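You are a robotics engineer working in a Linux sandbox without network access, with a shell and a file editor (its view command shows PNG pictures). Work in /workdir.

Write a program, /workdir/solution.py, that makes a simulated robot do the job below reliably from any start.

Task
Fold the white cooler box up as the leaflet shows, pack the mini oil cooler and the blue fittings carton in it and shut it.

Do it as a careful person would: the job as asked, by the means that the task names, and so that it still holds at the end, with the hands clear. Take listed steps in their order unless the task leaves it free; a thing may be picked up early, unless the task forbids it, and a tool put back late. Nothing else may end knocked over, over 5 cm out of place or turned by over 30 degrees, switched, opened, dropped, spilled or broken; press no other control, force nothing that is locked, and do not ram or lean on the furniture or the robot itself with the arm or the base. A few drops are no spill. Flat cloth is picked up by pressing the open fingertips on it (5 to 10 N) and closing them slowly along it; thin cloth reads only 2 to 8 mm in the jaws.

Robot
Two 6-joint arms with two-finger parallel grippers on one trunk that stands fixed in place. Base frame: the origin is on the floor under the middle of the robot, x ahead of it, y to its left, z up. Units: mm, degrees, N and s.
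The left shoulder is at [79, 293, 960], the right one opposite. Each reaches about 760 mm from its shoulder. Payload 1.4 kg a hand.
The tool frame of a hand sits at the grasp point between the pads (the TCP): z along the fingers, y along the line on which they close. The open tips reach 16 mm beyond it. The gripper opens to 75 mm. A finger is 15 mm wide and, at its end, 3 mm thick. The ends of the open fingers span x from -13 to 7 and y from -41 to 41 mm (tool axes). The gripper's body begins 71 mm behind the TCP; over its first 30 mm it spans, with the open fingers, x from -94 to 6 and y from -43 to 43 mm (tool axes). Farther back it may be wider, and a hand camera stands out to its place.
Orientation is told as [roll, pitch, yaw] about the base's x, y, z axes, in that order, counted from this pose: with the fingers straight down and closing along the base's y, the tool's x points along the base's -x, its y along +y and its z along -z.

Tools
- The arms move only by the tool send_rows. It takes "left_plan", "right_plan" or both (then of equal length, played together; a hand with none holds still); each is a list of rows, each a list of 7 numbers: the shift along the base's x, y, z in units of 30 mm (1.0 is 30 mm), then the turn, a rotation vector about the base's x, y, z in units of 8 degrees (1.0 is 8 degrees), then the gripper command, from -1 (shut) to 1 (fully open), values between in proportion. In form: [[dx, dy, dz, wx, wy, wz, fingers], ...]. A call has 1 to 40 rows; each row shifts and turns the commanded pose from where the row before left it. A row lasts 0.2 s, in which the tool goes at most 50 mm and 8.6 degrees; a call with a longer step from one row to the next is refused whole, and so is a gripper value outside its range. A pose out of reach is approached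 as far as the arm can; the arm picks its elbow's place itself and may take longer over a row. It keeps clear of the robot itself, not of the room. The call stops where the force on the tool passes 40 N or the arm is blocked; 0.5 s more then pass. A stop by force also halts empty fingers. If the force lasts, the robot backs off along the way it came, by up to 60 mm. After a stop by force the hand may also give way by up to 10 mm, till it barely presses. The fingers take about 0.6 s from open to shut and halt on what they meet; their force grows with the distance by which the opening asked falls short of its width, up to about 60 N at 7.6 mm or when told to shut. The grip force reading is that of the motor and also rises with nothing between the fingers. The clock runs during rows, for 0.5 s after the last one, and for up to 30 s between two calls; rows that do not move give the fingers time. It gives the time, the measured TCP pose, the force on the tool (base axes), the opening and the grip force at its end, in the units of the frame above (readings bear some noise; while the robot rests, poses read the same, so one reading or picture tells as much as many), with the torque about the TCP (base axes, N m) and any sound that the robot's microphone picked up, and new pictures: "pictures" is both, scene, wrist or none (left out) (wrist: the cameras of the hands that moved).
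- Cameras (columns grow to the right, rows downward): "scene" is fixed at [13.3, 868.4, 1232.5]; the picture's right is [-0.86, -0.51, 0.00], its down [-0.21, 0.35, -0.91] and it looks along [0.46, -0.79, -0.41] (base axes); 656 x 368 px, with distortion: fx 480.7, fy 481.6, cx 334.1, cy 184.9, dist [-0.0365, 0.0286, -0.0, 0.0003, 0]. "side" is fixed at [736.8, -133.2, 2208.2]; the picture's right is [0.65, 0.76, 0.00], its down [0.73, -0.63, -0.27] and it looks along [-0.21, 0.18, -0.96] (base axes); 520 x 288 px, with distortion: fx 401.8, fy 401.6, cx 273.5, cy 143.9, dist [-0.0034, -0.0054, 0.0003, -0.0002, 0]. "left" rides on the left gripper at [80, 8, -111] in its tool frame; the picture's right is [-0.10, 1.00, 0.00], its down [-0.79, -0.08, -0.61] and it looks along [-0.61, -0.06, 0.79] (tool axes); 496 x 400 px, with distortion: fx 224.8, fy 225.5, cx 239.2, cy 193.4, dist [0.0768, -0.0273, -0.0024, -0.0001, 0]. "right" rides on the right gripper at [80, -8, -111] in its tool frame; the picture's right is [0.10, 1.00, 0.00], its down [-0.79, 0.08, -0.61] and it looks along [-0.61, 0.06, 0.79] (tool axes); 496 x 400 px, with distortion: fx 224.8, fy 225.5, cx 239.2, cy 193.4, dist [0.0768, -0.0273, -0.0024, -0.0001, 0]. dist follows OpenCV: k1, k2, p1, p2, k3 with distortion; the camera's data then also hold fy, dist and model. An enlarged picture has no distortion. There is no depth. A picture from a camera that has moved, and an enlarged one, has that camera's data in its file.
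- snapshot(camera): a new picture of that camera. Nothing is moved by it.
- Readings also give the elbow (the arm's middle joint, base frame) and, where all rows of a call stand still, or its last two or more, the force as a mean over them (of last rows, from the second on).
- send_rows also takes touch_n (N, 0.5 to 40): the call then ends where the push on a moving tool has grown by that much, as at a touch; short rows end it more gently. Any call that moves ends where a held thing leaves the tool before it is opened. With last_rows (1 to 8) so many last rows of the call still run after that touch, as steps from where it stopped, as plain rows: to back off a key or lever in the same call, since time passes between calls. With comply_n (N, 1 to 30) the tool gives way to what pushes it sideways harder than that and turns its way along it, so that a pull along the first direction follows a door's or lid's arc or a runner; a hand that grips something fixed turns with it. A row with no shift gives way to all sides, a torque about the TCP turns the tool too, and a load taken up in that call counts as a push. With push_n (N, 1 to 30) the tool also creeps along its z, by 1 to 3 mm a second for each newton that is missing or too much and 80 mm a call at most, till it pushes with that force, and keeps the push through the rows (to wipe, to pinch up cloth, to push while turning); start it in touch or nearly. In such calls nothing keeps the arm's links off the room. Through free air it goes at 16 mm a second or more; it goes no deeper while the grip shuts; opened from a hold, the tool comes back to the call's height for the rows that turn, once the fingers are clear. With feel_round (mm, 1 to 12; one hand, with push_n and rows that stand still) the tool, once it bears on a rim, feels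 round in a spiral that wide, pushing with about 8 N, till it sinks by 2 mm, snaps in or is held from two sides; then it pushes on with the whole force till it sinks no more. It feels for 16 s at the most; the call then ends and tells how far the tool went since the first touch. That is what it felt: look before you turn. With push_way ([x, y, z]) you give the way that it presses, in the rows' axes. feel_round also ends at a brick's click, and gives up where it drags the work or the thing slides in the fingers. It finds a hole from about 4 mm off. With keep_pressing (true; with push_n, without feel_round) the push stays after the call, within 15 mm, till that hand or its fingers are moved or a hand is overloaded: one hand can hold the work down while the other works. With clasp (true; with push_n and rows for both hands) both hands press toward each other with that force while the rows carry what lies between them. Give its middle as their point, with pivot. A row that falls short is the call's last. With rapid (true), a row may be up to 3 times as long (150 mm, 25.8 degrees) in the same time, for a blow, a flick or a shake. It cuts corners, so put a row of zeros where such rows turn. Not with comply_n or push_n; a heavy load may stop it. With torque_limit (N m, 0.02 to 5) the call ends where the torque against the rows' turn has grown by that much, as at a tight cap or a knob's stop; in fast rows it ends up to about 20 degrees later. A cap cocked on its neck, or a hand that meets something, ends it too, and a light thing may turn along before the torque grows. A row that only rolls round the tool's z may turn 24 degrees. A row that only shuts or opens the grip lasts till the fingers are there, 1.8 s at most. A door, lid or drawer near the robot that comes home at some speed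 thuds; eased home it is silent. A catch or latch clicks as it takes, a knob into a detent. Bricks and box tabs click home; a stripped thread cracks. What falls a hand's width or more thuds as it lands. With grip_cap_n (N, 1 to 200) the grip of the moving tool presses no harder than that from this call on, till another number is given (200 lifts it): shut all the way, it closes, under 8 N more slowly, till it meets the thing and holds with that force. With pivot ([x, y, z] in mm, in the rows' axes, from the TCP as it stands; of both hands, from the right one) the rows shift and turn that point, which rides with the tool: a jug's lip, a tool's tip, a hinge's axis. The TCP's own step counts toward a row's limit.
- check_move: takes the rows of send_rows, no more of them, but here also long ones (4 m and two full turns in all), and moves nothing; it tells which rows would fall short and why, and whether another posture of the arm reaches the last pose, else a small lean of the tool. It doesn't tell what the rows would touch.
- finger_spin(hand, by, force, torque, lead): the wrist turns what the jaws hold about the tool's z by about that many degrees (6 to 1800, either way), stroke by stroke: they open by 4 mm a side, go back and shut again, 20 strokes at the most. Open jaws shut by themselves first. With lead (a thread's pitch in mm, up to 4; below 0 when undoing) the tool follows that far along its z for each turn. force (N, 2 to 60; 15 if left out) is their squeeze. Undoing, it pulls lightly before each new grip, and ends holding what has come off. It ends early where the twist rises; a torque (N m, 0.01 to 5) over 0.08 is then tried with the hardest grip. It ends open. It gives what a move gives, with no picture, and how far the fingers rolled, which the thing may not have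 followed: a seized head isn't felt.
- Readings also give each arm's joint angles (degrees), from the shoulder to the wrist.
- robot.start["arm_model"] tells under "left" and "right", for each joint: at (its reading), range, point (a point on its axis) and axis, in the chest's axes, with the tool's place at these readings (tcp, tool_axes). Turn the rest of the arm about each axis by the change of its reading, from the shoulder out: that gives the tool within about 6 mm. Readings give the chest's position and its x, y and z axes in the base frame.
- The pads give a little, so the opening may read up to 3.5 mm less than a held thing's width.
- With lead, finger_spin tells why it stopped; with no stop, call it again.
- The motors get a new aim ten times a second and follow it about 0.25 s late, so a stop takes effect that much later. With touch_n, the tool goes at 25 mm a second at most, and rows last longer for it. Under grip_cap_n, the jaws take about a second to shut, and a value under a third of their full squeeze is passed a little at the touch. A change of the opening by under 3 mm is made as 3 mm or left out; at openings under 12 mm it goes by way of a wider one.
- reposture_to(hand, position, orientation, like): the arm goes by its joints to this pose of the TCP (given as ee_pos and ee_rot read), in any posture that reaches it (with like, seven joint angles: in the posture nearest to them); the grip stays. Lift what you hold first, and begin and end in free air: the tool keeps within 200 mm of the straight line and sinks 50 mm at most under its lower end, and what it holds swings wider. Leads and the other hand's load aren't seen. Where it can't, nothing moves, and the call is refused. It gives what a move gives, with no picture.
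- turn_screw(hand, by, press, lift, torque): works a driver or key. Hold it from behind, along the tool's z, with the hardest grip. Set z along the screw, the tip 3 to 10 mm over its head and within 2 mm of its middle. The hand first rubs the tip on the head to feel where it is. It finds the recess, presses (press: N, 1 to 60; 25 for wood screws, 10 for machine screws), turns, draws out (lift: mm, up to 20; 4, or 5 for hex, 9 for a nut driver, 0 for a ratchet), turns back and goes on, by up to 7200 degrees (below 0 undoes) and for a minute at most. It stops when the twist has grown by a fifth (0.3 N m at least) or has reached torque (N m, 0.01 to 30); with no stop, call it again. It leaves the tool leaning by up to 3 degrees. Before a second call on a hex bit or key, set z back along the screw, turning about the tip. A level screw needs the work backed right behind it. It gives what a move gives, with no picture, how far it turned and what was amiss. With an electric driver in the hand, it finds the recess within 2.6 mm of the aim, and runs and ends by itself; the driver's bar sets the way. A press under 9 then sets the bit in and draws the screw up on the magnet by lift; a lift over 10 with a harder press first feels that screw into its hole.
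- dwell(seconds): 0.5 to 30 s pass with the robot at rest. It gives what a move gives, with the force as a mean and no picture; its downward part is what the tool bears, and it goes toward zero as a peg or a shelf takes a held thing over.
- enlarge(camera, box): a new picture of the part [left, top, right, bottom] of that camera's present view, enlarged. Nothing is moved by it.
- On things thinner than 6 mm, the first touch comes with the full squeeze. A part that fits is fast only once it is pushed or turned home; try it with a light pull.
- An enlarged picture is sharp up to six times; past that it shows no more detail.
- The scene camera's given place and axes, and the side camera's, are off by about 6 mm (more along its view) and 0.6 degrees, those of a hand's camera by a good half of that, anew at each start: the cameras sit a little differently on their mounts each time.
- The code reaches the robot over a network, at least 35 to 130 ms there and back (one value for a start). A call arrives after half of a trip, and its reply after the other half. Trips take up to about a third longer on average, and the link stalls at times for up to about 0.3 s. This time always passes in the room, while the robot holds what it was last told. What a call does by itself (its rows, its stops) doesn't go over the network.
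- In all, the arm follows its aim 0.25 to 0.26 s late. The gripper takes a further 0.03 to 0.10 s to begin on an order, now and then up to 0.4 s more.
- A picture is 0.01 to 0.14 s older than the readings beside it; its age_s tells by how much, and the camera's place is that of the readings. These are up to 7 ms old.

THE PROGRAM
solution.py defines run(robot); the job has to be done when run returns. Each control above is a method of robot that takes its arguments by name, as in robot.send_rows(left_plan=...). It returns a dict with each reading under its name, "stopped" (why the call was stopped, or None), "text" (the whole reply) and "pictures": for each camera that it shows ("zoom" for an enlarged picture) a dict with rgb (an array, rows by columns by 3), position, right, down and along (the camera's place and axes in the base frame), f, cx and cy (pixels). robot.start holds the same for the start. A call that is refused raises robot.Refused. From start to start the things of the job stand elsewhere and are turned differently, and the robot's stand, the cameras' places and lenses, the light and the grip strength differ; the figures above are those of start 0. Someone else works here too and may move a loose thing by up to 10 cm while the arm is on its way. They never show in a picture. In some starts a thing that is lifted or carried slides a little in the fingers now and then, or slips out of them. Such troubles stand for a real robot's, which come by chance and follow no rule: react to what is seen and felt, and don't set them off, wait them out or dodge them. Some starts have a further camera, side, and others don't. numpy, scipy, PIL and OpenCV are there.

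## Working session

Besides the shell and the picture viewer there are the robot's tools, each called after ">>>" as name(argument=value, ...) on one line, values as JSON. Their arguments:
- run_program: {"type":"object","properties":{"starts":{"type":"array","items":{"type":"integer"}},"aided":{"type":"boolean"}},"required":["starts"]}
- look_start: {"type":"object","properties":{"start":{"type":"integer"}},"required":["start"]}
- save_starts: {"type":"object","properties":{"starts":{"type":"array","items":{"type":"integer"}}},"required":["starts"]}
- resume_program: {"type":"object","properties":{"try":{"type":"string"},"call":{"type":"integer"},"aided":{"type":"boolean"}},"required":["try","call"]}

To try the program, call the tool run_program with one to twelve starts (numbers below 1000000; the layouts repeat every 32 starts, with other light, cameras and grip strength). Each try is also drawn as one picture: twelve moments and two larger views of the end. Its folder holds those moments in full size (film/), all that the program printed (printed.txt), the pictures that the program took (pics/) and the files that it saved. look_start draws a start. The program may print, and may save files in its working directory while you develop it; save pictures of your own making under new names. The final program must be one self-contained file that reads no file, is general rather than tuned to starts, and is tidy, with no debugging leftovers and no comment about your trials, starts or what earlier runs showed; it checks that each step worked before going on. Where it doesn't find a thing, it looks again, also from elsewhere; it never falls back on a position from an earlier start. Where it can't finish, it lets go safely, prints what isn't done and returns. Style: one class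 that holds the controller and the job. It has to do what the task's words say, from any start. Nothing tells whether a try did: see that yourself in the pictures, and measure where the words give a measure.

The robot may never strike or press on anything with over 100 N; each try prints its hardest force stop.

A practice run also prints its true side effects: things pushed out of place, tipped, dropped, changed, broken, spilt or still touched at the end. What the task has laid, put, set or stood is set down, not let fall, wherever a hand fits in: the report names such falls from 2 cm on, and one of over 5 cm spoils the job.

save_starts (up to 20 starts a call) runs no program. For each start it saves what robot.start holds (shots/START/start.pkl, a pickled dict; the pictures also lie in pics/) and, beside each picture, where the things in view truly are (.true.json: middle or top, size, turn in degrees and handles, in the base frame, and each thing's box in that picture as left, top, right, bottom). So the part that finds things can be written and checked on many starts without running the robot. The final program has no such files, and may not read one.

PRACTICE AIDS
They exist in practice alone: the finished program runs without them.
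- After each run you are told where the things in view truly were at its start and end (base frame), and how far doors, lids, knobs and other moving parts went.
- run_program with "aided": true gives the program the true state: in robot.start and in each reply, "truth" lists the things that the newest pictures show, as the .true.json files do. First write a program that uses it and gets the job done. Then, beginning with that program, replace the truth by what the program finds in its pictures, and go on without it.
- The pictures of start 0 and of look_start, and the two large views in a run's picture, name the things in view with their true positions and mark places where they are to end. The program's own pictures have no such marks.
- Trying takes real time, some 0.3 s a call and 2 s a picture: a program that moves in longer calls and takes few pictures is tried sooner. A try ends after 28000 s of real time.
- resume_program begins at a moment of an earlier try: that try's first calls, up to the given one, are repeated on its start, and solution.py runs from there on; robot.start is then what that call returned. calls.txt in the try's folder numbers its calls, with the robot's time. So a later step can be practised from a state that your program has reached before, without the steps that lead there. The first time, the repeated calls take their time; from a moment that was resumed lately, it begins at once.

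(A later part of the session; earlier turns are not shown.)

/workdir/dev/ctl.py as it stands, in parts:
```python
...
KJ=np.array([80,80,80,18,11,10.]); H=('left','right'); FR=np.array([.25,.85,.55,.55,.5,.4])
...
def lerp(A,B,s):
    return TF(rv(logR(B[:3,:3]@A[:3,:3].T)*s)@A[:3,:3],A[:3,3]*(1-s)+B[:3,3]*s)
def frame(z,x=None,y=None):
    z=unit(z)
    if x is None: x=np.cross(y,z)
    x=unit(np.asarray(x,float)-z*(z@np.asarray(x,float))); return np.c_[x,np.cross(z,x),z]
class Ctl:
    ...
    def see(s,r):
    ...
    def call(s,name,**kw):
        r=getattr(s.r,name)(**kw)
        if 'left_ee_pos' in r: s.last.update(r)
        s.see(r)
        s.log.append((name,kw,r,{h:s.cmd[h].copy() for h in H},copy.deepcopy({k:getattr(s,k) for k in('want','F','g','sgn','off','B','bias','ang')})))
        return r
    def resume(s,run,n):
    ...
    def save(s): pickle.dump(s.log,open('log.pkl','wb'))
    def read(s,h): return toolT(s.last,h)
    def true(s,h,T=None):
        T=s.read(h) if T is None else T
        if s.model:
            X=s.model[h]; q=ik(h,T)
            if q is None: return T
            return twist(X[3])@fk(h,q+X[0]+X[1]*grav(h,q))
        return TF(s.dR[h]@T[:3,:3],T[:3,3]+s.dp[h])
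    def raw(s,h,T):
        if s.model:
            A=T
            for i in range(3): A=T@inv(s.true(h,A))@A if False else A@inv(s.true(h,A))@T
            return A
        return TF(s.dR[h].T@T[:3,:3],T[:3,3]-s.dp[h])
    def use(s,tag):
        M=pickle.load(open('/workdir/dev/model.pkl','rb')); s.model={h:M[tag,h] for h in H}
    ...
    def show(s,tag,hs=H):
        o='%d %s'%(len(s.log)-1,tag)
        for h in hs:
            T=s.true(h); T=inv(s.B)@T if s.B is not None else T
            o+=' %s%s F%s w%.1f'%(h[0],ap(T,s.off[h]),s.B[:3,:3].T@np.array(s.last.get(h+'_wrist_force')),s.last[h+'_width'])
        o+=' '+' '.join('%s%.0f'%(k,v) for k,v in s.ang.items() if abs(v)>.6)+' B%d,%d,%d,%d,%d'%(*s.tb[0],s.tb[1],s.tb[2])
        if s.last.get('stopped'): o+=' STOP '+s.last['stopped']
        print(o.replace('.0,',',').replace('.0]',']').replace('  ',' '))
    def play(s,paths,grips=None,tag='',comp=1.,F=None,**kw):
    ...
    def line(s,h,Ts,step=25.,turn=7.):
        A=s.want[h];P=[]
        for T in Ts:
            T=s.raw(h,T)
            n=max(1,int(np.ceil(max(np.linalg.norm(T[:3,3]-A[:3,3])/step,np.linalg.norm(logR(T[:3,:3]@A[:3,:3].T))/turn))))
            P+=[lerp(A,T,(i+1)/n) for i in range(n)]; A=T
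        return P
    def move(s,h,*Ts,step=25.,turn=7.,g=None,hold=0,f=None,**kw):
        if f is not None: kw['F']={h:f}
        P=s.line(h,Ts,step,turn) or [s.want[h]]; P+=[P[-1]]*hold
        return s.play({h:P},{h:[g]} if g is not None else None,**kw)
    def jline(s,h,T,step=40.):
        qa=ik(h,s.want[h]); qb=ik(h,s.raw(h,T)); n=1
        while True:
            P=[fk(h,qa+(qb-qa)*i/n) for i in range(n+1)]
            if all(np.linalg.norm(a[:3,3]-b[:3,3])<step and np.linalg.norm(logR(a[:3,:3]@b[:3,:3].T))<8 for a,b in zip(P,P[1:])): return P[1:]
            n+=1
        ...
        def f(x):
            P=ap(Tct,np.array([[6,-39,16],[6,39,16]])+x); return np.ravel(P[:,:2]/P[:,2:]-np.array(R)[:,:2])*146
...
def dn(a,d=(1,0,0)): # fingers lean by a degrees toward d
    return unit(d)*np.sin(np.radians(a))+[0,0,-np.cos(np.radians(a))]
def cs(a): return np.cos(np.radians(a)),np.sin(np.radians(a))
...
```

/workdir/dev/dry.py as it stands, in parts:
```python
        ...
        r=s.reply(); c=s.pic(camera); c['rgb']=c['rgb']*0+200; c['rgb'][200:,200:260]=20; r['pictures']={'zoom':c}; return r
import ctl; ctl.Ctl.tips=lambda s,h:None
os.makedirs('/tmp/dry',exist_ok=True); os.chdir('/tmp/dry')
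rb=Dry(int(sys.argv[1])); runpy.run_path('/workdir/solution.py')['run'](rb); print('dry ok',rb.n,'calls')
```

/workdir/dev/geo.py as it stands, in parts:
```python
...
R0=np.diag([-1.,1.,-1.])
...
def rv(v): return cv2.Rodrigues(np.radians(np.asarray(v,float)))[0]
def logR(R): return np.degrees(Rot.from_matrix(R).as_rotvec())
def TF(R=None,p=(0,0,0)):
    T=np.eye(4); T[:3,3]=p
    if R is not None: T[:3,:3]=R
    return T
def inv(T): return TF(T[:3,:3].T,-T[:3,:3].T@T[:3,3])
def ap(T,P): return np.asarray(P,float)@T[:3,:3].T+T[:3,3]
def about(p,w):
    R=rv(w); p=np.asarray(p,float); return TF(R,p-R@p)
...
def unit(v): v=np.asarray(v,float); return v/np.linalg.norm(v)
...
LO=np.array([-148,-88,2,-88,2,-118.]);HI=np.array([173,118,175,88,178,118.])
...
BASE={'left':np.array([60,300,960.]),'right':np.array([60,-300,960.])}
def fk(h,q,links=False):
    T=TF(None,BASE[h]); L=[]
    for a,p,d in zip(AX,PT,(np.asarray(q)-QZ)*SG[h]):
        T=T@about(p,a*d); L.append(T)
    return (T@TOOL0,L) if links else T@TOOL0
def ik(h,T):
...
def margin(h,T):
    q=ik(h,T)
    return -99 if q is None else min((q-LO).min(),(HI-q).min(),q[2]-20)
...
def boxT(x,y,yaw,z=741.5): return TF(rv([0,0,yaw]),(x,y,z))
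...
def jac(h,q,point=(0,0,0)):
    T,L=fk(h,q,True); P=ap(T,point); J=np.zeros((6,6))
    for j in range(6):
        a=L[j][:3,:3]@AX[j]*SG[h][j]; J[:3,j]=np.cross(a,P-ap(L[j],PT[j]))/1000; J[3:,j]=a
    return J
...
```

```bash
cd /workdir
cat >> dev/ctl.py <<'E'
def nat(h,p,lean=15,roll=0,off=(0,0,16),m=8):
    """tool pose with tip at p (base frame), leaning away from the shoulder"""
    d=np.array(p,float)-BASE[h]; d[2]=0; d=unit(d)
    for a in range(lean,70,3):
        R=frame(dn(a,d),-d)@rv([0,0,roll]); T=TF(R,np.array(p,float)-R@np.array(off,float))
        if margin(h,T)>m and margin(h,TF(None,d*15)@T)>m: break
    return T
def drag(d,Bto,pts,press=6):
    B0=d.B; q=d.quiet; d.quiet=True; RO={'left':-40,'right':40}
    for h in H: d.off[h]=np.array([0,0,16.])
    P=lambda h,B,z:nat(h,ap(B,np.r_[pts[h],z]),20,RO[h])
    d.play({h:d.jline(h,P(h,B0,50)) for h in H},{h:[0] for h in H})
    d.play({h:d.line(h,[P(h,B0,2)],10) for h in H}); d.play({h:[d.want[h]]*2 for h in H},F={h:(0,0,-press) for h in H}); d.show('on')
    c=np.array([0,50,0]); n=25
    Bs=[lerp(B0@TF(None,c),Bto@TF(None,c),s)@TF(None,-c) for s in np.linspace(0,1,n)[1:]]
    d.play({h:[d.raw(h,P(h,B,2)) for B in Bs] for h in H}); d.B=Bto; d.show('dragged')
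    d.play({h:d.line(h,[P(h,Bto,50)],10) for h in H},F={h:(0,0,0) for h in H}); d.quiet=q
E
cat > solution.py <<'E'
import sys; sys.path.insert(0,'/workdir/dev')
from ctl import *
def run(robot):
    d=Ctl(robot); d.use('10')
    try:
        d.B=d.Bt
        drag(d,boxT(400,40,0),{'left':(0,150),'right':(0,-100)})
        d.B=d.Bt; d.show('end')
        h='right'; d.quiet=True
        for p,f in(((0,-30,1.5),25),((0,-215,-1.5),25)):
            p=np.array(p); P=lambda v:nat(h,ap(d.B,p+v),10,40)
            d.move(h,P([0,0,40]),P([0,0,0]),step=15); d.move(h,f=(0,0,-f),hold=2); d.show('press',[h])
            for v,g in(([10,0,0],8),([30,0,0],8),([40,0,0],8),([-10,0,0],-8),([-20,0,0],-8),([0,0,0],0)):
                d.move(h,P(v),f=(g,0,-f),step=4); d.show('drag',[h])
            d.move(h,P([0,0,40]),f=(0,0,0))
    finally: d.save()
E
python3 dev/dry.py 10 | grep -E '###|dry|Err'
```

```text
dry ok 23 calls
```

>>> run_program(starts=[10], aided=true)

```text
start 10: the program ran to its end; ended at 42 s after 23 calls; force stops 0; side effects: none; picture: runs/017_start10/film.png
truly, at the start (base frame, mm): white cooler box middle [433.0, -16.0, 741.0], turned -72.0 degrees; mini oil cooler middle [583.0, -263.0, 753.0], turned 40.0 degrees; white cooler box inside top [435.0, -15.0, 743.0], turned -72.0 degrees; blue fittings carton middle [413.0, -254.0, 753.0], turned 122.0 degrees; folded blue t-shirt middle [482.0, 516.0, 769.0], turned -89.0 degrees; folded blue t-shirt middle [490.0, 507.0, 749.0], turned -91.0 degrees; white cooler box right front ear middle [377.0, -154.0, 741.0], turned to -0.0 degrees (shut 90.0, open 0.0); white cooler box inner wall middle [295.0, -61.0, 741.0], turned to 0.0 degrees (shut 90.0, open 0.0); white cooler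 box wall top middle [319.0, -53.0, 741.0], turned to -0.0 degrees (shut 90.0, open 0.0); white cooler box right side middle [469.0, -124.0, 741.0], turned to 0.0 degrees (shut 90.0, open 0.0); white cooler box front wall middle [344.0, -45.0, 741.0], turned to -0.0 degrees (shut 90.0, open 0.0); white cooler box left side middle [397.0, 93.0, 741.0], turned to 0.0 degrees (shut 90.0, open 0.0); white cooler box left back ear middle [486.0, 122.0, 741.0], turned to 0.0 degrees (shut 90.0, open 0.0); white cooler box left front ear middle [306.0, 62.0, 741.0], turned to -0.0 degrees (shut 90.0, open 0.0); white cooler box right back ear middle [558.0, -94.0, 741.0], turned to 0.0 degrees (shut 90.0, open 0.0); white cooler box left lid wing middle [577.0, 142.0, 741.0], turned to 0.0 degrees (shut 90.0, open 0.0)
truly, at the end (base frame, mm): white cooler box middle [421.0, 31.0, 742.0], turned -32.0 degrees; mini oil cooler middle [583.0, -263.0, 753.0], turned 40.0 degrees; white cooler box inside top [422.0, 32.0, 743.0], turned -32.0 degrees; blue fittings carton middle [413.0, -254.0, 753.0], turned 122.0 degrees; white cooler box inner wall middle [345.0, -93.0, 742.0], turned to -0.0 degrees (shut 90.0, open 0.0); white cooler box left back ear middle [373.0, 170.0, 742.0], turned to 0.5 degrees (shut 90.0, open 0.0); white cooler box left lid wing middle [430.0, 244.0, 742.0], turned to 0.2 degrees (shut 90.0, open 0.0); white cooler box wall top middle [358.0, -71.0, 742.0], turned to 0.5 degrees (shut 90.0, open 0.0); white cooler box front wall middle [372.0, -49.0, 742.0], turned to 0.3 degrees (shut 90.0, open 0.0); white cooler box back wall middle [471.0, 111.0, 742.0], turned to 0.0 degrees (shut 90.0, open 0.0); white cooler box left side middle [324.0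, 91.0, 742.0], turned to 0.7 degrees (shut 90.0, open 0.0); white cooler box lid middle [517.0, 187.0, 742.0], turned to -0.0 degrees (shut 90.0, open 0.0); white cooler box left front ear middle [273.0, 8.0, 742.0], turned to 0.2 degrees (shut 90.0, open 0.0); white cooler box right front ear middle [467.0, -111.0, 742.0], turned to 0.2 degrees (shut 90.0, open 0.0); white cooler box lid flap middle [562.0, 259.0, 742.0], turned to 0.3 degrees (shut 90.0, open 0.0); white cooler box right lid wing middle [607.0, 135.0, 742.0], turned to 0.3 degrees (shut 90.0, open 0.0)
truly, parts that move: white cooler box right front ear turns from 90 (shut) to 0 (open) degrees: -0 at the start, -0 to 0.2 on the way, 0.2 at the end; white cooler box inner wall turns from 90 (shut) to 0 (open) degrees: 0 at the start, 0 to 0 on the way, -0 at the end; white cooler box wall top turns from 90 (shut) to 0 (open) degrees: -0 at the start, -0 to 0.6 on the way, 0.5 at the end; white cooler box right side turns from 90 (shut) to 0 (open) degrees: 0 at the start, 0 to 0.4 on the way, 0.4 at the end; white cooler box front wall turns from 90 (shut) to 0 (open) degrees: -0 at the start, -0.1 to 0.5 on the way, 0.3 at the end; white cooler box left side turns from 90 (shut) to 0 (open) degrees: 0 at the start, 0 to 0.7 on the way, 0.7 at the end; white cooler box left back ear turns from 90 (shut) to 0 (open) degrees: 0 at the start, 0 to 0.5 on the way, 0.5 at the end; white cooler box left front ear turns from 90 (shut) to 0 (open) degrees: -0 at the start, -0 to 0.2 on the way, 0.2 at the end
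3 on l[ 1.1 146.8  3. ] F[ 0.6 -0.2 5.3] w0.0 r[  0.2 -101.3  2.4] F[ 1.3 -0.2 10.7] w0.0 B433,-16,741,-72,0
4 dragged l[ 10.3 145.8  2.5] F[ 3.6 -1.4 0.9] w0.0 r[-22.9 -99.1  1.7] F[-3.2 -1.4 8.8] w0.0 B419,37,742,-33,0
5 end l[-98.7 119.5 49.4] F[ 0.2 0.4 -0.8] w0.0 r[ 32. -90.9 49.9] F[ 0.5 -0.6 -1.1] w0.0 B420,37,742,-32,0
7 press r[ -2.6 -33.4 -1.5] F[ 0.4 -1.2 26.7] w0.0 B420,37,741,-32,0
8 drag r[ 3.6 -33.8 -1.5] F[-9. -0.8 24.8] w0.0 B420,37,741,-32,0
9 drag r[ 6.2 -34.2 -2.1] F[-11.6  0.6 24.4] w0.0 B421,36,741,-32,0
10 drag r[ 16.9 -36.5 -2.1] F[-9.9 1. 23.7] w0.0 LS1 B428,29,741,-31,0
11 drag r[ 4.3 -36.5 -1.1] F[ 8.7 -2.6 25.4] w0.0 LS1 B428,29,741,-31,0
12 drag r[ -3.2 -35.4 -1.4] F[ 9.5 -0.6 23.3] w0.0 LS1 B424,33,741,-32,0
13 drag r[ 5.3 -34.6 -1.1] F[ 0.6 0.3 26. ] w0.0 LS1 B424,33,741,-32,0
16 press r[ -2.8 -218.6  -2.1] F[-0.2 -1.8 26.3] w0.0 LS1 B421,31,742,-32,0
17 drag r[  0.2 -217.9  -2.1] F[-9.3 0.8 22.6] w0.0 LS1 B421,31,742,-32,0
18 drag r[  1.2 -218.3  -3. ] F[-10.8  2.  21.1] w0.0 LS1 B421,31,742,-32,0
19 drag r[  1.7 -218.2  -3. ] F[-13.7  2.5 21.9] w0.0 LS1 B421,31,742,-32,0
   !! [('right hand out of reach, approached as far as the arm can', "row 10 (row 10: the arm would meet the robot's body; short by 9.0 mm and 1.0 degrees)")]
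20 drag r[ -5.4 -219.4  -2.7] F[ 3.5 0.2 21.9] w0.0 LS1 B421,31,742,-32,0
   !! [('right hand out of reach, approached as far as the arm can', "row 1 (row 1: the arm would meet the robot's body; short by 50.0 mm and 8.0 degrees)")]
21 drag r[ -5.4 -219.4  -2.7] F[ 3.3 0.7 21.7] w0.0 LS1 B421,31,742,-32,0
   !! [('right hand out of reach, approached as far as the arm can', "row 1 (row 1: the arm would meet the robot's body; short by 47.0 mm and 8.0 degrees)")]
22 drag r[ -5.4 -219.4  -2.7] F[ 4. -0.6 21.4] w0.0 LS1 B421,31,742,-32,0
   !! [('right hand out of reach, approached as far as the arm can', "row 1 (row 1: the arm would meet the robot's body; short by 17.0 mm and 4.0 degrees)")]
```

```bash
cd /workdir
cat > solution.py <<'E'
import sys,re; sys.path.insert(0,'/workdir/dev')
from ctl import *
def run(robot):
    d=Ctl(robot); out=[]
    h='right'; T0=d.read(h)
    def row(A,B): return [float(v) for v in np.r_[(B[:3,3]-A[:3,3])/30,logR(B[:3,:3]@A[:3,:3].T)/8,-1]]
    first=True
    for y,z in((-150,741),(0,741),(-300,741),(-150,790),(-150,850)):
      for yaw,tx,ty in((0,0,0),(45,0,0),(90,0,0),(-45,0,0),(0,0,-20),(0,30,0),(90,30,0),(90,0,-20),(120,0,0)):
        if y!=-150 and yaw not in(0,90) or z>741 and (tx or ty or yaw not in (0,90)): continue
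        R=rv([tx,0,0])@rv([0,ty,0])@rv([0,0,yaw])@R0; A=TF(R,np.array([380,y,z])-R@[0,0,16])
        rows=[row(T0,A)]+[[-.2,0,0,0,0,0,-1]]*39
        r=robot.check_move(right_plan=rows)
        if first: print({k:v for k,v in r.items() if k!='text'}); first=False
        t=r['text']; m=re.search(r'row (\d+)[^;]*',t)
        print(y,z,yaw,tx,ty,'x=',380-6*(int(m.group(1))-1) if m else None,m.group(0)[:60] if m else t[:80])
E
```

```text
(no output)
```

>>> run_program(starts=[10], aided=true)

```text
start 10: the program ran to its end; ended at 1 s after 25 calls; force stops 0; side effects: none; picture: runs/018_start10/film.png
truly, at the start (base frame, mm): white cooler box middle [433.0, -16.0, 741.0], turned -72.0 degrees; mini oil cooler middle [583.0, -263.0, 753.0], turned 40.0 degrees; white cooler box inside top [435.0, -15.0, 743.0], turned -72.0 degrees; blue fittings carton middle [413.0, -254.0, 753.0], turned 122.0 degrees; folded blue t-shirt middle [482.0, 516.0, 769.0], turned -89.0 degrees; folded blue t-shirt middle [490.0, 507.0, 749.0], turned -91.0 degrees; white cooler box right front ear middle [377.0, -154.0, 741.0], turned to -0.0 degrees (shut 90.0, open 0.0); white cooler box inner wall middle [295.0, -61.0, 741.0], turned to 0.0 degrees (shut 90.0, open 0.0); white cooler box wall top middle [319.0, -53.0, 741.0], turned to -0.0 degrees (shut 90.0, open 0.0); white cooler box right side middle [469.0, -124.0, 741.0], turned to 0.0 degrees (shut 90.0, open 0.0); white cooler box front wall middle [344.0, -45.0, 741.0], turned to -0.0 degrees (shut 90.0, open 0.0); white cooler box left side middle [397.0, 93.0, 741.0], turned to 0.0 degrees (shut 90.0, open 0.0); white cooler box left back ear middle [486.0, 122.0, 741.0], turned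 to 0.0 degrees (shut 90.0, open 0.0); white cooler box left front ear middle [306.0, 62.0, 741.0], turned to -0.0 degrees (shut 90.0, open 0.0); white cooler box right back ear middle [558.0, -94.0, 741.0], turned to 0.0 degrees (shut 90.0, open 0.0); white cooler box left lid wing middle [577.0, 142.0, 741.0], turned to 0.0 degrees (shut 90.0, open 0.0)
truly, at the end (base frame, mm): white cooler box middle [433.0, -16.0, 741.0], turned -72.0 degrees; mini oil cooler middle [583.0, -263.0, 753.0], turned 40.0 degrees; white cooler box inside top [435.0, -15.0, 743.0], turned -72.0 degrees; blue fittings carton middle [413.0, -254.0, 753.0], turned 122.0 degrees; folded blue t-shirt middle [482.0, 516.0, 769.0], turned -89.0 degrees; folded blue t-shirt middle [490.0, 507.0, 749.0], turned -91.0 degrees; white cooler box right front ear middle [377.0, -154.0, 741.0], turned to -0.0 degrees (shut 90.0, open 0.0); white cooler box inner wall middle [295.0, -61.0, 741.0], turned to 0.0 degrees (shut 90.0, open 0.0); white cooler box wall top middle [319.0, -53.0, 741.0], turned to -0.0 degrees (shut 90.0, open 0.0); white cooler box right side middle [469.0, -124.0, 741.0], turned to 0.0 degrees (shut 90.0, open 0.0); white cooler box front wall middle [344.0, -45.0, 741.0], turned to -0.0 degrees (shut 90.0, open 0.0); white cooler box left side middle [397.0, 93.0, 741.0], turned to 0.0 degrees (shut 90.0, open 0.0); white cooler box left back ear middle [486.0, 122.0, 741.0], turned to 0.0 degrees (shut 90.0, open 0.0); white cooler box left front ear middle [306.0, 62.0, 741.0], turned to -0.0 degrees (shut 90.0, open 0.0); white cooler box right back ear middle [558.0, -94.0, 741.0], turned to 0.0 degrees (shut 90.0, open 0.0); white cooler box left lid wing middle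 [577.0, 142.0, 741.0], turned to 0.0 degrees (shut 90.0, open 0.0)
truly, parts that move: white cooler box right front ear turns from 90 (shut) to 0 (open) degrees: -0 at the start, -0 to -0 on the way, -0 at the end; white cooler box inner wall turns from 90 (shut) to 0 (open) degrees: 0 at the start, 0 to 0 on the way, 0 at the end; white cooler box wall top turns from 90 (shut) to 0 (open) degrees: -0 at the start, -0 to -0 on the way, -0 at the end; white cooler box right side turns from 90 (shut) to 0 (open) degrees: 0 at the start, 0 to 0 on the way, 0 at the end; white cooler box front wall turns from 90 (shut) to 0 (open) degrees: -0 at the start, -0 to -0 on the way, -0 at the end; white cooler box left side turns from 90 (shut) to 0 (open) degrees: 0 at the start, 0 to 0 on the way, 0 at the end; white cooler box left back ear turns from 90 (shut) to 0 (open) degrees: 0 at the start, 0 to 0 on the way, 0 at the end; white cooler box left front ear turns from 90 (shut) to 0 (open) degrees: -0 at the start, -0 to -0 on the way, -0 at the end
, 741.0], 'handles': [[575.0, -84.0, 741.0]], 'moves': 'turns', 'axis': [0.31, -0.95, 0.0], 'pivot': [534.0, -103.0, 741.0], 'now': 0.0, 'shut_open': [90.0, 0.0]}, {'name': 'white cooler box left lid wing', 'centre': [577.0, 142.0, 741.0], 'handles': [[583.0, 156.0, 741.0]], 'moves': 'turns', 'axis': [0.95, 0.31, 0.0], 'pivot': [580.0, 125.0, 741.0], 'now': 0.0, 'shut_open': [90.0, 0.0]}], 'pictures': {}}
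-150 741 0 0 0 x= 164 row 37, 38, 39, 40 (row 37: the arm would meet the robot's b
-150 741 45 0 0 x= 206 row 30, 31, 32, 33, 34, 35, 36, 37, 38, 39, 40 (row 30: the 
-150 741 90 0 0 x= 224 row 27, 28, 29, 30, 31, 32, 33, 34, 35, 36, 37, 38, 39, 40 (
-150 741 -45 0 0 x= 206 row 30, 31, 32, 33, 34, 35, 36, 37, 38, 39, 40 (row 30: the 
-150 741 0 0 -20 x= 302 row 14, 15, 16, 17, 18, 19, 20, 21, 22, 23, 24, 25, 26, 27, 
-150 741 0 30 0 x= 260 row 21, 22, 23, 24, 25, 26, 27, 28, 29, 30, 31, 32, 33, 34, 
-150 741 90 30 0 x= 224 row 27, 28, 29, 30, 31, 32, 33, 34, 35, 36, 37, 38, 39, 40 (
-150 741 90 0 -20 x= 248 row 23, 24, 25, 26, 27, 28, 29, 30, 31, 32, 33, 34, 35, 36, 
-150 741 120 0 0 x= 260 row 21, 22, 23, 24, 25, 26, 27, 28, 29, 30, 31, 32, 33, 34, 
0 741 0 0 0 x= 164 row 37, 38, 39, 40 (row 37: the arm would meet the robot's b
0 741 90 0 0 x= 224 row 27, 28, 29, 30, 31, 32, 33, 34, 35, 36, 37, 38, 39, 40 (
0 741 0 0 -20 x= 302 row 14, 15, 16, 17, 18, 19, 20, 21, 22, 23, 24, 25, 26, 27, 
0 741 0 30 0 x= 260 row 21, 22, 23, 24, 25, 26, 27, 28, 29, 30, 31, 32, 33, 34, 
0 741 90 30 0 x= 224 row 27, 28, 29, 30, 31, 32, 33, 34, 35, 36, 37, 38, 39, 40 (
0 741 90 0 -20 x= 248 row 23, 24, 25, 26, 27, 28, 29, 30, 31, 32, 33, 34, 35, 36, 
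-300 741 0 0 0 x= 200 row 31, 32, 33, 34, 35, 36, 37, 38, 39, 40 (row 31: the arm 
-300 741 90 0 0 x= 224 row 27, 28, 29, 30, 31, 32, 33, 34, 35, 36, 37, 38, 39, 40 (
-300 741 0 0 -20 x= 302 row 14, 15, 16, 17, 18, 19, 20, 21, 22, 23, 24, 25, 26, 27, 
-300 741 0 30 0 x= 260 row 21, 22, 23, 24, 25, 26, 27, 28, 29, 30, 31, 32, 33, 34, 
-300 741 90 30 0 x= 224 row 27, 28, 29, 30, 31, 32, 33, 34, 35, 36, 37, 38, 39, 40 (
-300 741 90 0 -20 x= 248 row 23, 24, 25, 26, 27, 28, 29, 30, 31, 32, 33, 34, 35, 36, 
-150 790 0 0 0 x= 164 row 37, 38, 39, 40 (row 37: the arm would meet the robot's b
-150 790 90 0 0 x= 224 row 27, 28, 29, 30, 31, 32, 33, 34, 35, 36, 37, 38, 39, 40 (
-150 850 0 0 0 x= 164 row 37, 38, 39, 40 (row 37: the arm would meet the robot's b
-150 850 90 0 0 x= 200 row 31, 32, 33, 34, 35, 36, 37, 38, 39, 40 (row 31: the arm
```

```bash
cd /workdir
cat > dev/fold.py <<'E'
from ctl import *
import itertools
UP=np.array([0,0,1.])
HINGE={'RS':(None,(91.5,0),(1,0)),'LS':(None,(-91.5,0),(-1,0)),
 'RF':('RS',(115,-68.2),(0,-1)),'RB':('RS',(115,68.2),(0,1)),'LF':('LS',(-115,-68.2),(0,-1)),'LB':('LS',(-115,68.2),(0,1)),
 'FW':(None,(0,-71.6),(0,-1)),'WT':('FW',(0,-116.7),(0,-1)),'IW':('WT',(0,-123.5),(0,-1)),
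 'BW':(None,(0,71.5),(0,1)),'LID':('BW',(0,116.5),(0,1)),'RW':('LID',(87.1,195),(1,0)),'LW':('LID',(-87.1,195),(-1,0)),'TK':('LID',(0,249.7),(0,1))}
def panel(n,ang):
    if n is None: return np.eye(4)
    par,p,u=HINGE[n]; return panel(par,ang)@about((*p,0),np.cross((*u,0),UP)*ang.get(n,0))
OTHER={'left':'right','right':'left'}
def spheres(h,T,w=0):
    S=[(x,sg*(y+w/2*k),z,r) for sg in(1,-1) for x,y,z,r,k in[(0,1,9,7,1),(-8,3,-10,14,1),(-22,9,-42,26,1),(-18,18,-88,30,0),(-68,18,-88,30,0),(-44,35,-110,32,0)]]
    S+=[(-44,0,-150,42,0)[:4],(-44,0,-200,48),(-44,0,-240,48),(80,8 if h=='left' else -8,-111,26),(35,0,-118,15)]
    S=np.array(S,float); S[:,:3]=ap(T,S[:,:3]); return S
def gap(A,B): return (np.linalg.norm(A[:,None,:3]-B[None,:,:3],axis=2)-A[:,None,3]-B[None,:,3]).min()
def off_platform(S): return (np.hypot(np.maximum(S[:,0]-160,0),np.maximum(S[:,2]-845,0))-S[:,3]).min()
def corner(R,d,w=0):
    C=np.array([(x,y,15.5) for x in(5.5,-4) for y in(2.5,-2.5)]); k=C@R.T@d; wt=np.exp((k-k.max())/.7); return wt@C/wt.sum()
def pose(p,R,off): return TF(R,np.asarray(p,float)-R@off)
def loaded(h,T,off,F):
    q=ik(h,T)
    return None if q is None else q+np.degrees(jac(h,q,off)[:3].T@F/KJ)
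def fits(h,T,off=(0,0,16),F=None,w=0,m=4):
    if margin(h,T)<m or off_platform(spheres(h,T,w))<5: return False
    if F is None: return True
    q=loaded(h,T,off,F)
    return min((q-LO).min(),(HI-q).min(),q[2]-16)>1 and off_platform(spheres(h,fk(h,q),w))>0
PARK={h:pose((370,sg*290,900),rv([0,0,sg*-0])@R0,np.array([0,0,16.])) for h,sg in(('left',1),('right',-1))}
class Fold(Ctl):
    def P(s,p): return ap(s.B,p)
    def V(s,v): return s.B[:3,:3]@np.asarray(v,float)
    def sync(s): s.B=s.Bt
    def tip(s,h): return ap(inv(s.B)@s.true(h),s.off[h])
    def now(s,h): return s.true(h,s.want[h])
    def goto(s,Ts,g=None,tag=''):
        """free-air move, by the parking places if the hands would meet"""
        def plan(start,goal):
            n=1
            Q={h:(ik(h,start[h]),ik(h,goal.get(h,start[h]))) for h in H}
            while True:
                P={h:[fk(h,a+(b-a)*i/n) for i in range(n+1)] for h,(a,b) in Q.items()}
                if all(np.linalg.norm(a[:3,3]-b[:3,3])<42 and np.linalg.norm(logR(a[:3,:3]@b[:3,:3].T))<7.5 for p in P.values() for a,b in zip(p,p[1:])): break
                n+=1+n//8
            for h in goal:
                z0,z1=[ap(T,[0,0,16])[2] for T in(P[h][0],P[h][-1])]
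                P[h]=[TF(None,(0,0,max(0,z0+(z1-z0)*i/n-ap(T,[0,0,16])[2])))@T for i,T in enumerate(P[h])]
            c=min(gap(spheres('left',a,s.g['left']),spheres('right',b,s.g['right'])) for a,b in zip(P['left'][1:],P['right'][1:]))
            return {h:P[h][1:] for h in goal},c
        goal={h:s.raw(h,T) for h,T in Ts.items()}; cur=dict(s.want); best=None
        routes=[[goal]]+[[{h:PARK[h]},{k:v for k,v in goal.items() if k!=h},{h:goal[h]}] for h in goal if len(goal)>1]+[[{h:PARK[h] for h in goal},goal]]
        for route in routes:
            st=dict(cur); legs=[]; c=999
            for leg in route:
                P,k=plan(st,leg); legs.append(P); c=min(c,k); st.update(leg)
            if best is None or c>best[0]+3: best=(c,legs)
            if c>12: break
        if best[0]<0: print('   goto gap %.0f'%best[0])
        for P in best[1]: s.play(P,{h:[v] for h,v in (g or {}).items()},tag=tag)
    def rise(s,z=80,hs=H):
        P={}
        for h in hs:
            T=s.now(h); dz=741.5+z-ap(T,[0,0,16])[2]
            if dz>1 or s.F[h].any(): P[h]=s.line(h,[TF(None,(0,0,max(dz,0)))@T],20)
        if any(s.F[h].any() for h in P): s.play({h:[s.want[h]]*3 for h in P},F={h:(0,0,0) for h in P})
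        if P: s.play(P)
    def holders(s,h,spots,press=30):
        out=[]
        for i,p in enumerate(spots):
            p=s.P(np.r_[p,1.5]); d=p-BASE[h]; az=np.degrees(np.arctan2(d[1],d[0]))
            for lean,daz,roll in itertools.product((10,22,34,45,56),(0,-30,30,-60,60),(0,-45,45,-90,90)):
                d=np.r_[cs(az+daz),0]; R=frame(dn(lean,d),-d)@rv([0,0,roll]); off=corner(R,-UP); T=pose(p,R,off)
                S=spheres(h,T)
                if (S[:,2]-S[:,3])[np.r_[3:6,9:17]].min()<741+s.head: continue
                if fits(h,T,off,-press*UP): out.append((i*6+lean*.15+abs(daz)*.05+abs(roll)*.02,T,off,S))
        return sorted(out,key=lambda c:c[0])
    head=55
    def workers(s,h,pts,n,forces,a0=10,aw=1,w=0,rolls=(0,180,90,45,135)):
        """tool orientations that push along n (box frame) at all pts"""
        n=s.V(n); e=np.cross(UP,n); out=[]
        for a,b,r in itertools.product(a0+np.array([0,-7,7,-14,14,-21,25]),(0,10,-10,20,-20,30,-30),rolls):
            z=-UP+np.tan(np.radians(a))*n+np.tan(np.radians(b))*e; c,sn=cs(r); R=frame(z,c*e+sn*n)
            out.append((abs(a-a0)*aw+abs(b)*.25+(0 if r%180==0 else 6),R,(a,b,r)))
        for cost,R,info in sorted(out,key=lambda c:c[0]):
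            off=corner(R,n-UP); Ts=[pose(s.P(p),R,off) for p in pts]
            if all(fits(h,T,off,s.V(F),w) for T,F in zip(Ts,forces)): yield cost,R,off,np.vstack([spheres(h,T,w) for T in Ts]),info
    def team(s,hs,pts,n,forces,spots,press=30,**kw):
        best=None
        for h in hs:
            Hs=s.holders(OTHER[h],spots,press)
            for cost,R,off,S,info in itertools.islice(s.workers(h,pts,n,forces,**kw),12):
                if best and cost>best[0]: break
                for c2,T,o2,S2 in Hs:
                    if best and cost+c2>best[0]: break
                    g=gap(S,S2); c=cost+c2+max(0,30-g)*.8
                    if g>5 and(best is None or c<best[0]): best=(c,h,R,off,T,o2,g,info)
        assert best,'no posture'
        print('   team %s cost %.0f gap %.0f'%(best[1],best[0],best[6]),best[7],'holder',ap(inv(s.B)@best[4],best[5]),inv(s.B)[:3,:3]@best[4][:3,2])
        return best[1:6]
    def hold(s,h,T,off,press):
        s.off[h]=off; s.move(h,TF(None,(0,0,8))@T,step=20); s.move(h,T,step=4,f=(0,0,-8)); s.move(h,f=(0,0,-press),hold=3)
    def push(s,h,R,pts,f,press=None,step=6,hold=0,tag='',**kw):
        """worker along pts with force f; the holder takes half of the sideways load"""
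        o=OTHER[h]; P=s.line(h,[pose(s.P(p),R,s.off[h]) for p in pts],step) or [s.want[h]]; P+=[P[-1]]*hold; f=np.array(f,float)
        if press is None: return s.play({h:P},F={h:f},tag=tag,**kw)
        return s.play({h:P,o:[s.want[o]]*len(P)},F={h:f,o:np.r_[-.45*f[:2],-press]},tag=tag,**kw)
    def log1(s,tag,h): s.show(tag,[h])
    def raise_flap(s,name,L,M,spots,hs=H,at=0,Fr=15,upto=62,over=140,press=30,tail=True):
        par,p,u=HINGE[name]; u=np.array((*u,0.)); p=np.array((*p,0.))+np.cross(u,UP)*at
        U=lambda a:u*cs(a)[0]+UP*cs(a)[1]; Tn=lambda a:U(a+90); Ft=M/L*1000; r2=max(L-15,24)
        pts=[p+u*(L+8),p+u*L,p+U(upto)*L]+([p+U(over)*r2] if over else [])
        h,R,off,T,o2=s.team(hs,pts,-u,[-5*UP,-Fr*u+Ft*UP,-Fr*U(upto)+Ft*Tn(upto),Tn(over or 0)*12],spots,press); o=OTHER[h]
        s.rise(); s.off[h]=off; up=TF(None,(0,0,80))
        s.goto({h:up@pose(s.P(pts[0]),R,off),o:up@T},{h:0,o:0}); s.hold(o,T,o2,press); s.sync()
        if s.ang.get(name,0)<15:
            s.push(h,R,[p+u*(L+9)+UP*6],(0,0,0),step=20); s.push(h,R,[p+u*(L+8)-UP*1.5],(0,0,-5),step=3,hold=1)
            s.push(h,R,[p+u*L-UP*1.5],-7*u-5*UP,press,step=3); s.push(h,R,[],-Fr*u-3*UP,press,hold=2); s.log1('edge',h)
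            d0=s.tip(h)-p; extra=0; a=0
            for i in range(16):
                s.push(h,R,[p+U(a+7)*L-UP*1.5],-Fr*U(a)+(Ft+extra)*Tn(a),press,step=3,hold=1)
                d=s.tip(h)-p-UP*d0[2]; a1=np.degrees(np.arctan2(d[2],d@u)); r=np.hypot(d[2],d@u)
                print('    a%.0f r%.0f t%.0f x%.1f'%(a1,r,s.ang.get(name,0),extra),end='')
                if r<d0@u-9 or a1>upto: break
                extra=np.clip(extra+(.8 if a1-a<3 else -.8 if a1-a>12 else 0),-3,4); a=max(a1,0)
            s.push(h,R,[p+U(a1)*(L+15)],(0,0,0),press,step=8); print(); s.log1('released',h); s.sync()
        if not over: return h,R
        a0=s.ang[name]
        if a0<12: return
        d=min(L*cs(a0)[1]-2,15)
        s.push(h,R,[p+u*(L+14)+UP*max(s.tip(h)[2],10),p+u*(L*cs(a0)[0]+10)+UP*(L*cs(a0)[1]-d)],(0,0,0),step=15)
        for b in(a0+15,90): 
            s.push(h,R,[p+U(a)*L-UP*d+u*2 for a in np.linspace(a0,b,4)],Tn(b)*Ft*.8-u*2,press,step=4); a0=b
        for b in(115,over):
            s.push(h,R,[p+U(a)*r2-Tn(a)*2 for a in np.linspace(a0,b,3)[1:]],Tn(b)*M/r2*1000*.85,press,step=3); a0=b; s.log1('over',h)
        s.push(h,R,[],Tn(over)*(M/r2*1000+3),press,hold=2); s.call('dwell',seconds=6); s.log1('set',h)
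        s.push(h,R,[p+U(a)*r2-Tn(a)*3 for a in(over,115,90,60)]+[p+U(50)*(L+15)],(0,0,0),press,step=10); s.log1('done',h); s.sync()
    def fold_ear(s,name,hs=H,over=152,spots=((0,0),),press=14):
        side,p,u=HINGE[name]; sg=np.sign(p[0])
        def pt(a,r=40,o=4): return ap(panel(name,{side:s.ang[side],name:a}),(sg*112,p[1]+u[1]*r,-o))
        arc=[pt(0,40,14)]+[pt(a) for a in np.linspace(0,over,9)]
        h,R,off,T,o2=s.team(hs,[arc[0],arc[5],arc[-1]],(0,-u[1],0),[np.zeros(3)]*3,spots,press,a0=3,aw=.5,rolls=(0,180,90,45,135)); o=OTHER[h]
        off=np.array([0,0,16.]); s.rise(); s.off[h]=off; up=TF(None,(0,0,80))
        s.goto({h:TF(None,(0,0,60))@pose(s.P(arc[0]),R,off),o:up@T},{h:0,o:0}); s.hold(o,T,o2,press); s.sync()
        s.push(h,R,arc[:1],(0,0,0),step=15); s.push(h,R,arc[1:],(sg*1.2,-u[1]*.7,0),step=8); s.call('dwell',seconds=3); s.log1('over',h)
        s.push(h,R,[pt(a) for a in(125,100,75,60)],(0,0,0),step=12); s.log1('done',h); s.sync()
    def slide(s,Bto,pts,press=12):
        B0=s.B; RO={'left':-50,'right':50}
        for h in H: s.off[h]=np.array([0,0,16.])
        P=lambda h,B,z:nat(h,ap(B,np.r_[pts[h],z]),15,RO[h])
        s.goto({h:P(h,B0,60) for h in H},{h:0 for h in H})
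        s.play({h:s.line(h,[P(h,B0,3)],12) for h in H}); s.play({h:[s.want[h]]*2 for h in H},F={h:(0,0,-press) for h in H})
        c=np.array([0,50,0])
        Bs=[lerp(B0@TF(None,c),Bto@TF(None,c),t)@TF(None,-c) for t in np.linspace(0,1,25)]
        for i in range(0,24,6):
            F={h:np.r_[(s.B[:3,:3].T@unit(ap(Bs[i+6],np.r_[pts[h],0])-ap(Bs[i+5],np.r_[pts[h],0])))[:2]*.41*press,-press] for h in H}
            s.play({h:[s.raw(h,P(h,B,1.5)) for B in Bs[i+1:i+7]] for h in H},F=F)
        s.B=Bto; s.show('slid'); s.rise(); s.sync()
E
cat > solution.py <<'E'
import sys; sys.path.insert(0,'/workdir/dev')
from fold import *
def run(robot):
    d=Fold(robot); d.use('10'); d.quiet=True
    try:
        d.sync()
        d.slide(boxT(400,60,0),{'left':(0,150),'right':(0,-100)})
        d.raise_flap('RS',45,.2,[(-40,0),(-40,-40),(-40,40)])
        d.raise_flap('LS',45,.2,[(30,0),(30,-40),(30,40)])
        for n in('RF','LF'): d.fold_ear(n,spots=[(0,10),(0,40)])
        for n in('RB','LB'): d.fold_ear(n,spots=[(0,-10),(0,-40)])
        d.rise(); d.goto(PARK)
    finally: d.save()
E
python3 - <<'E'
s=open('dev/dry.py').read()
s=s.replace("import ctl; ctl.Ctl.tips=lambda s,h:None","import ctl; ctl.Ctl.tips=lambda s,h:None\nimport fold; fold.Fold.sync=lambda s:setattr(s,'B',s.Bt if s.B is None else s.B); see0=ctl.Ctl.see\ndef see(s,r):\n    see0(s,r); s.ang.update(eval(os.environ.get('ANG','{}')))\nctl.Ctl.see=see; ctl.Ctl.show=lambda *a:None")
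open('dev/dry.py','w').write(s)
E
time ANG="dict(RS=30,LS=30)" python3 dev/dry.py 10 | cut -c1-200
```

```text
   team left cost 10 gap 37 (np.int64(10), 30, 0) holder [-40.   -0.    1.5] [ 0.1  0.1 -1. ]Traceback (most recent call last):
  File "/workdir/dev/dry.py", line 47, in <module>
    rb=Dry(int(sys.argv[1])); runpy.run_path('/workdir/solution.py')['run'](rb); print('dry ok',rb.n,'calls')
                              ~~~~~~~~~~~~~~~~~~~~~~~~~~~~~~~~~~~~~~~~~~~~~^^^^
  File "/workdir/solution.py", line 8, in run
    d.raise_flap('RS',45,.2,[(-40,0),(-40,-40),(-40,40)])
    ~~~~~~~~~~~~^^^^^^^^^^^^^^^^^^^^^^^^^^^^^^^^^^^^^^^^^
  File "/workdir/dev/fold.py", line 114, in raise_flap
    s.goto({h:up@pose(s.P(pts[0]),R,off),o:up@T},{h:0,o:0}); s.hold(o,T,o2,press); s.sync()
    ~~~~~~^^^^^^^^^^^^^^^^^^^^^^^^^^^^^^^^^^^^^^^^^^^^^^^^^
  File "/workdir/dev/fold.py", line 55, in goto
    P,k=plan(st,leg); legs.append(P); c=min(c,k); st.update(leg)
        ~~~~^^^^^^^^
  File "/workdir/dev/fold.py", line 42, in plan
    P={h:[fk(h,a+(b-a)*i/n) for i in range(n+1)] for h,(a,b) in Q.items()}
                  ~^~
TypeError: unsupported operand type(s) for -: 'NoneType' and 'float'

real	0m3.096s
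user	0m2.826s
sys	0m0.167s
```

```bash
cd /workdir; python3 - <<'E'
s=open('dev/fold.py').read()
s=s.replace("PARK={","""def above(h,T,dz):
    p=ap(T,[0,0,16])+UP*dz; d=p-BASE[h]; ax=unit(np.cross(d,UP))
    for a in range(0,60,3):
        A=pose(p,rv(ax*a)@T[:3,:3],np.array([0,0,16.])); q=ik(h,A)
        if q is not None and q[2]>34 and q[3]>-84: return A
    return TF(None,UP*dz)@T
PARK={""")
s=s.replace("s.line(h,[TF(None,(0,0,max(dz,0)))@T],20)","s.line(h,[above(h,T,max(dz,0))],20)")
s=s.replace("{h:up@pose(s.P(pts[0]),R,off),o:up@T}","{h:above(h,pose(s.P(pts[0]),R,off),70),o:above(o,T,70)}")
s=s.replace("{h:TF(None,(0,0,60))@pose(s.P(arc[0]),R,off),o:up@T}","{h:above(h,pose(s.P(arc[0]),R,off),50),o:above(o,T,70)}")
s=s.replace("if margin(h,T)<m or off_platform","if margin(h,T)<m or ik(h,T)[2]<30 or off_platform")
open('dev/fold.py','w').write(s)
E
time ANG="dict(RS=30,LS=30)" python3 dev/dry.py 10 | cut -c1-200
```

```text
   team left cost 10 gap 37 (np.int64(10), 30, 0) holder [-40.   -0.    1.5] [ 0.1  0.1 -1. ]
### call 14 left margin -99 None [537.1  62.4 751.3]
   team left cost 3 gap 30 (np.int64(10), 0, 0) holder [30.  -0.   1.5] [ 0.   0.2 -1. ]
   team right cost 11 gap 49 (np.int64(10), -10, 0) holder [-0.  10.   1.5] [ 0.3 -0.2 -0.9]
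   team right cost 12 gap 34 (np.int64(3), 0, 45) holder [-0.  10.   1.5] [-0.  -0.2 -1. ]
   team left cost 3 gap 31 (np.int64(3), 0, 180) holder [  0.  -10.    1.5] [ 0.1  0.1 -1. ]
   team right cost 12 gap 32 (np.int64(3), 10, 0) holder [ -0.  -40.    1.5] [ 0.1 -0.2 -1. ]
   goto gap -22
dry ok 84 calls
real	0m13.902s
user	0m13.883s
sys	0m0.141s
```

```bash
cd /workdir; sed -i 's/boxT(400,60,0)/boxT(385,80,-5)/' solution.py; sed -i 's/pts=\[p+u\*(L+8),/pts=[p+u*(L+12),/' dev/fold.py; ANG="dict(RS=30,LS=30)" python3 dev/dry.py 10 | cut -c1-200
```

```text
   team left cost 10 gap 39 (np.int64(10), 30, 0) holder [-40.    0.    1.5] [ 0.1  0.1 -1. ]
### call 14 left margin -99 None [525.7  67.8 761.6]
   team left cost 18 gap 44 (np.int64(3), -30, 180) holder [30.  -0.   1.5] [ 0.   0.2 -1. ]
   team right cost 10 gap 39 (np.int64(17), 0, 0) holder [ 0.  10.   1.5] [ 0.2 -0.1 -1. ]
   team right cost 14 gap 31 (np.int64(10), 0, 45) holder [-0.  10.   1.5] [ 0.3 -0.2 -0.9]
   team left cost 5 gap 44 (np.int64(3), 0, 180) holder [ -0.  -10.    1.5] [ 0.2  0.3 -0.9]
   team left cost 10 gap 31 (np.int64(3), 0, 90) holder [ -0.  -10.    1.5] [ 0.   0.2 -1. ]
dry ok 80 calls
```

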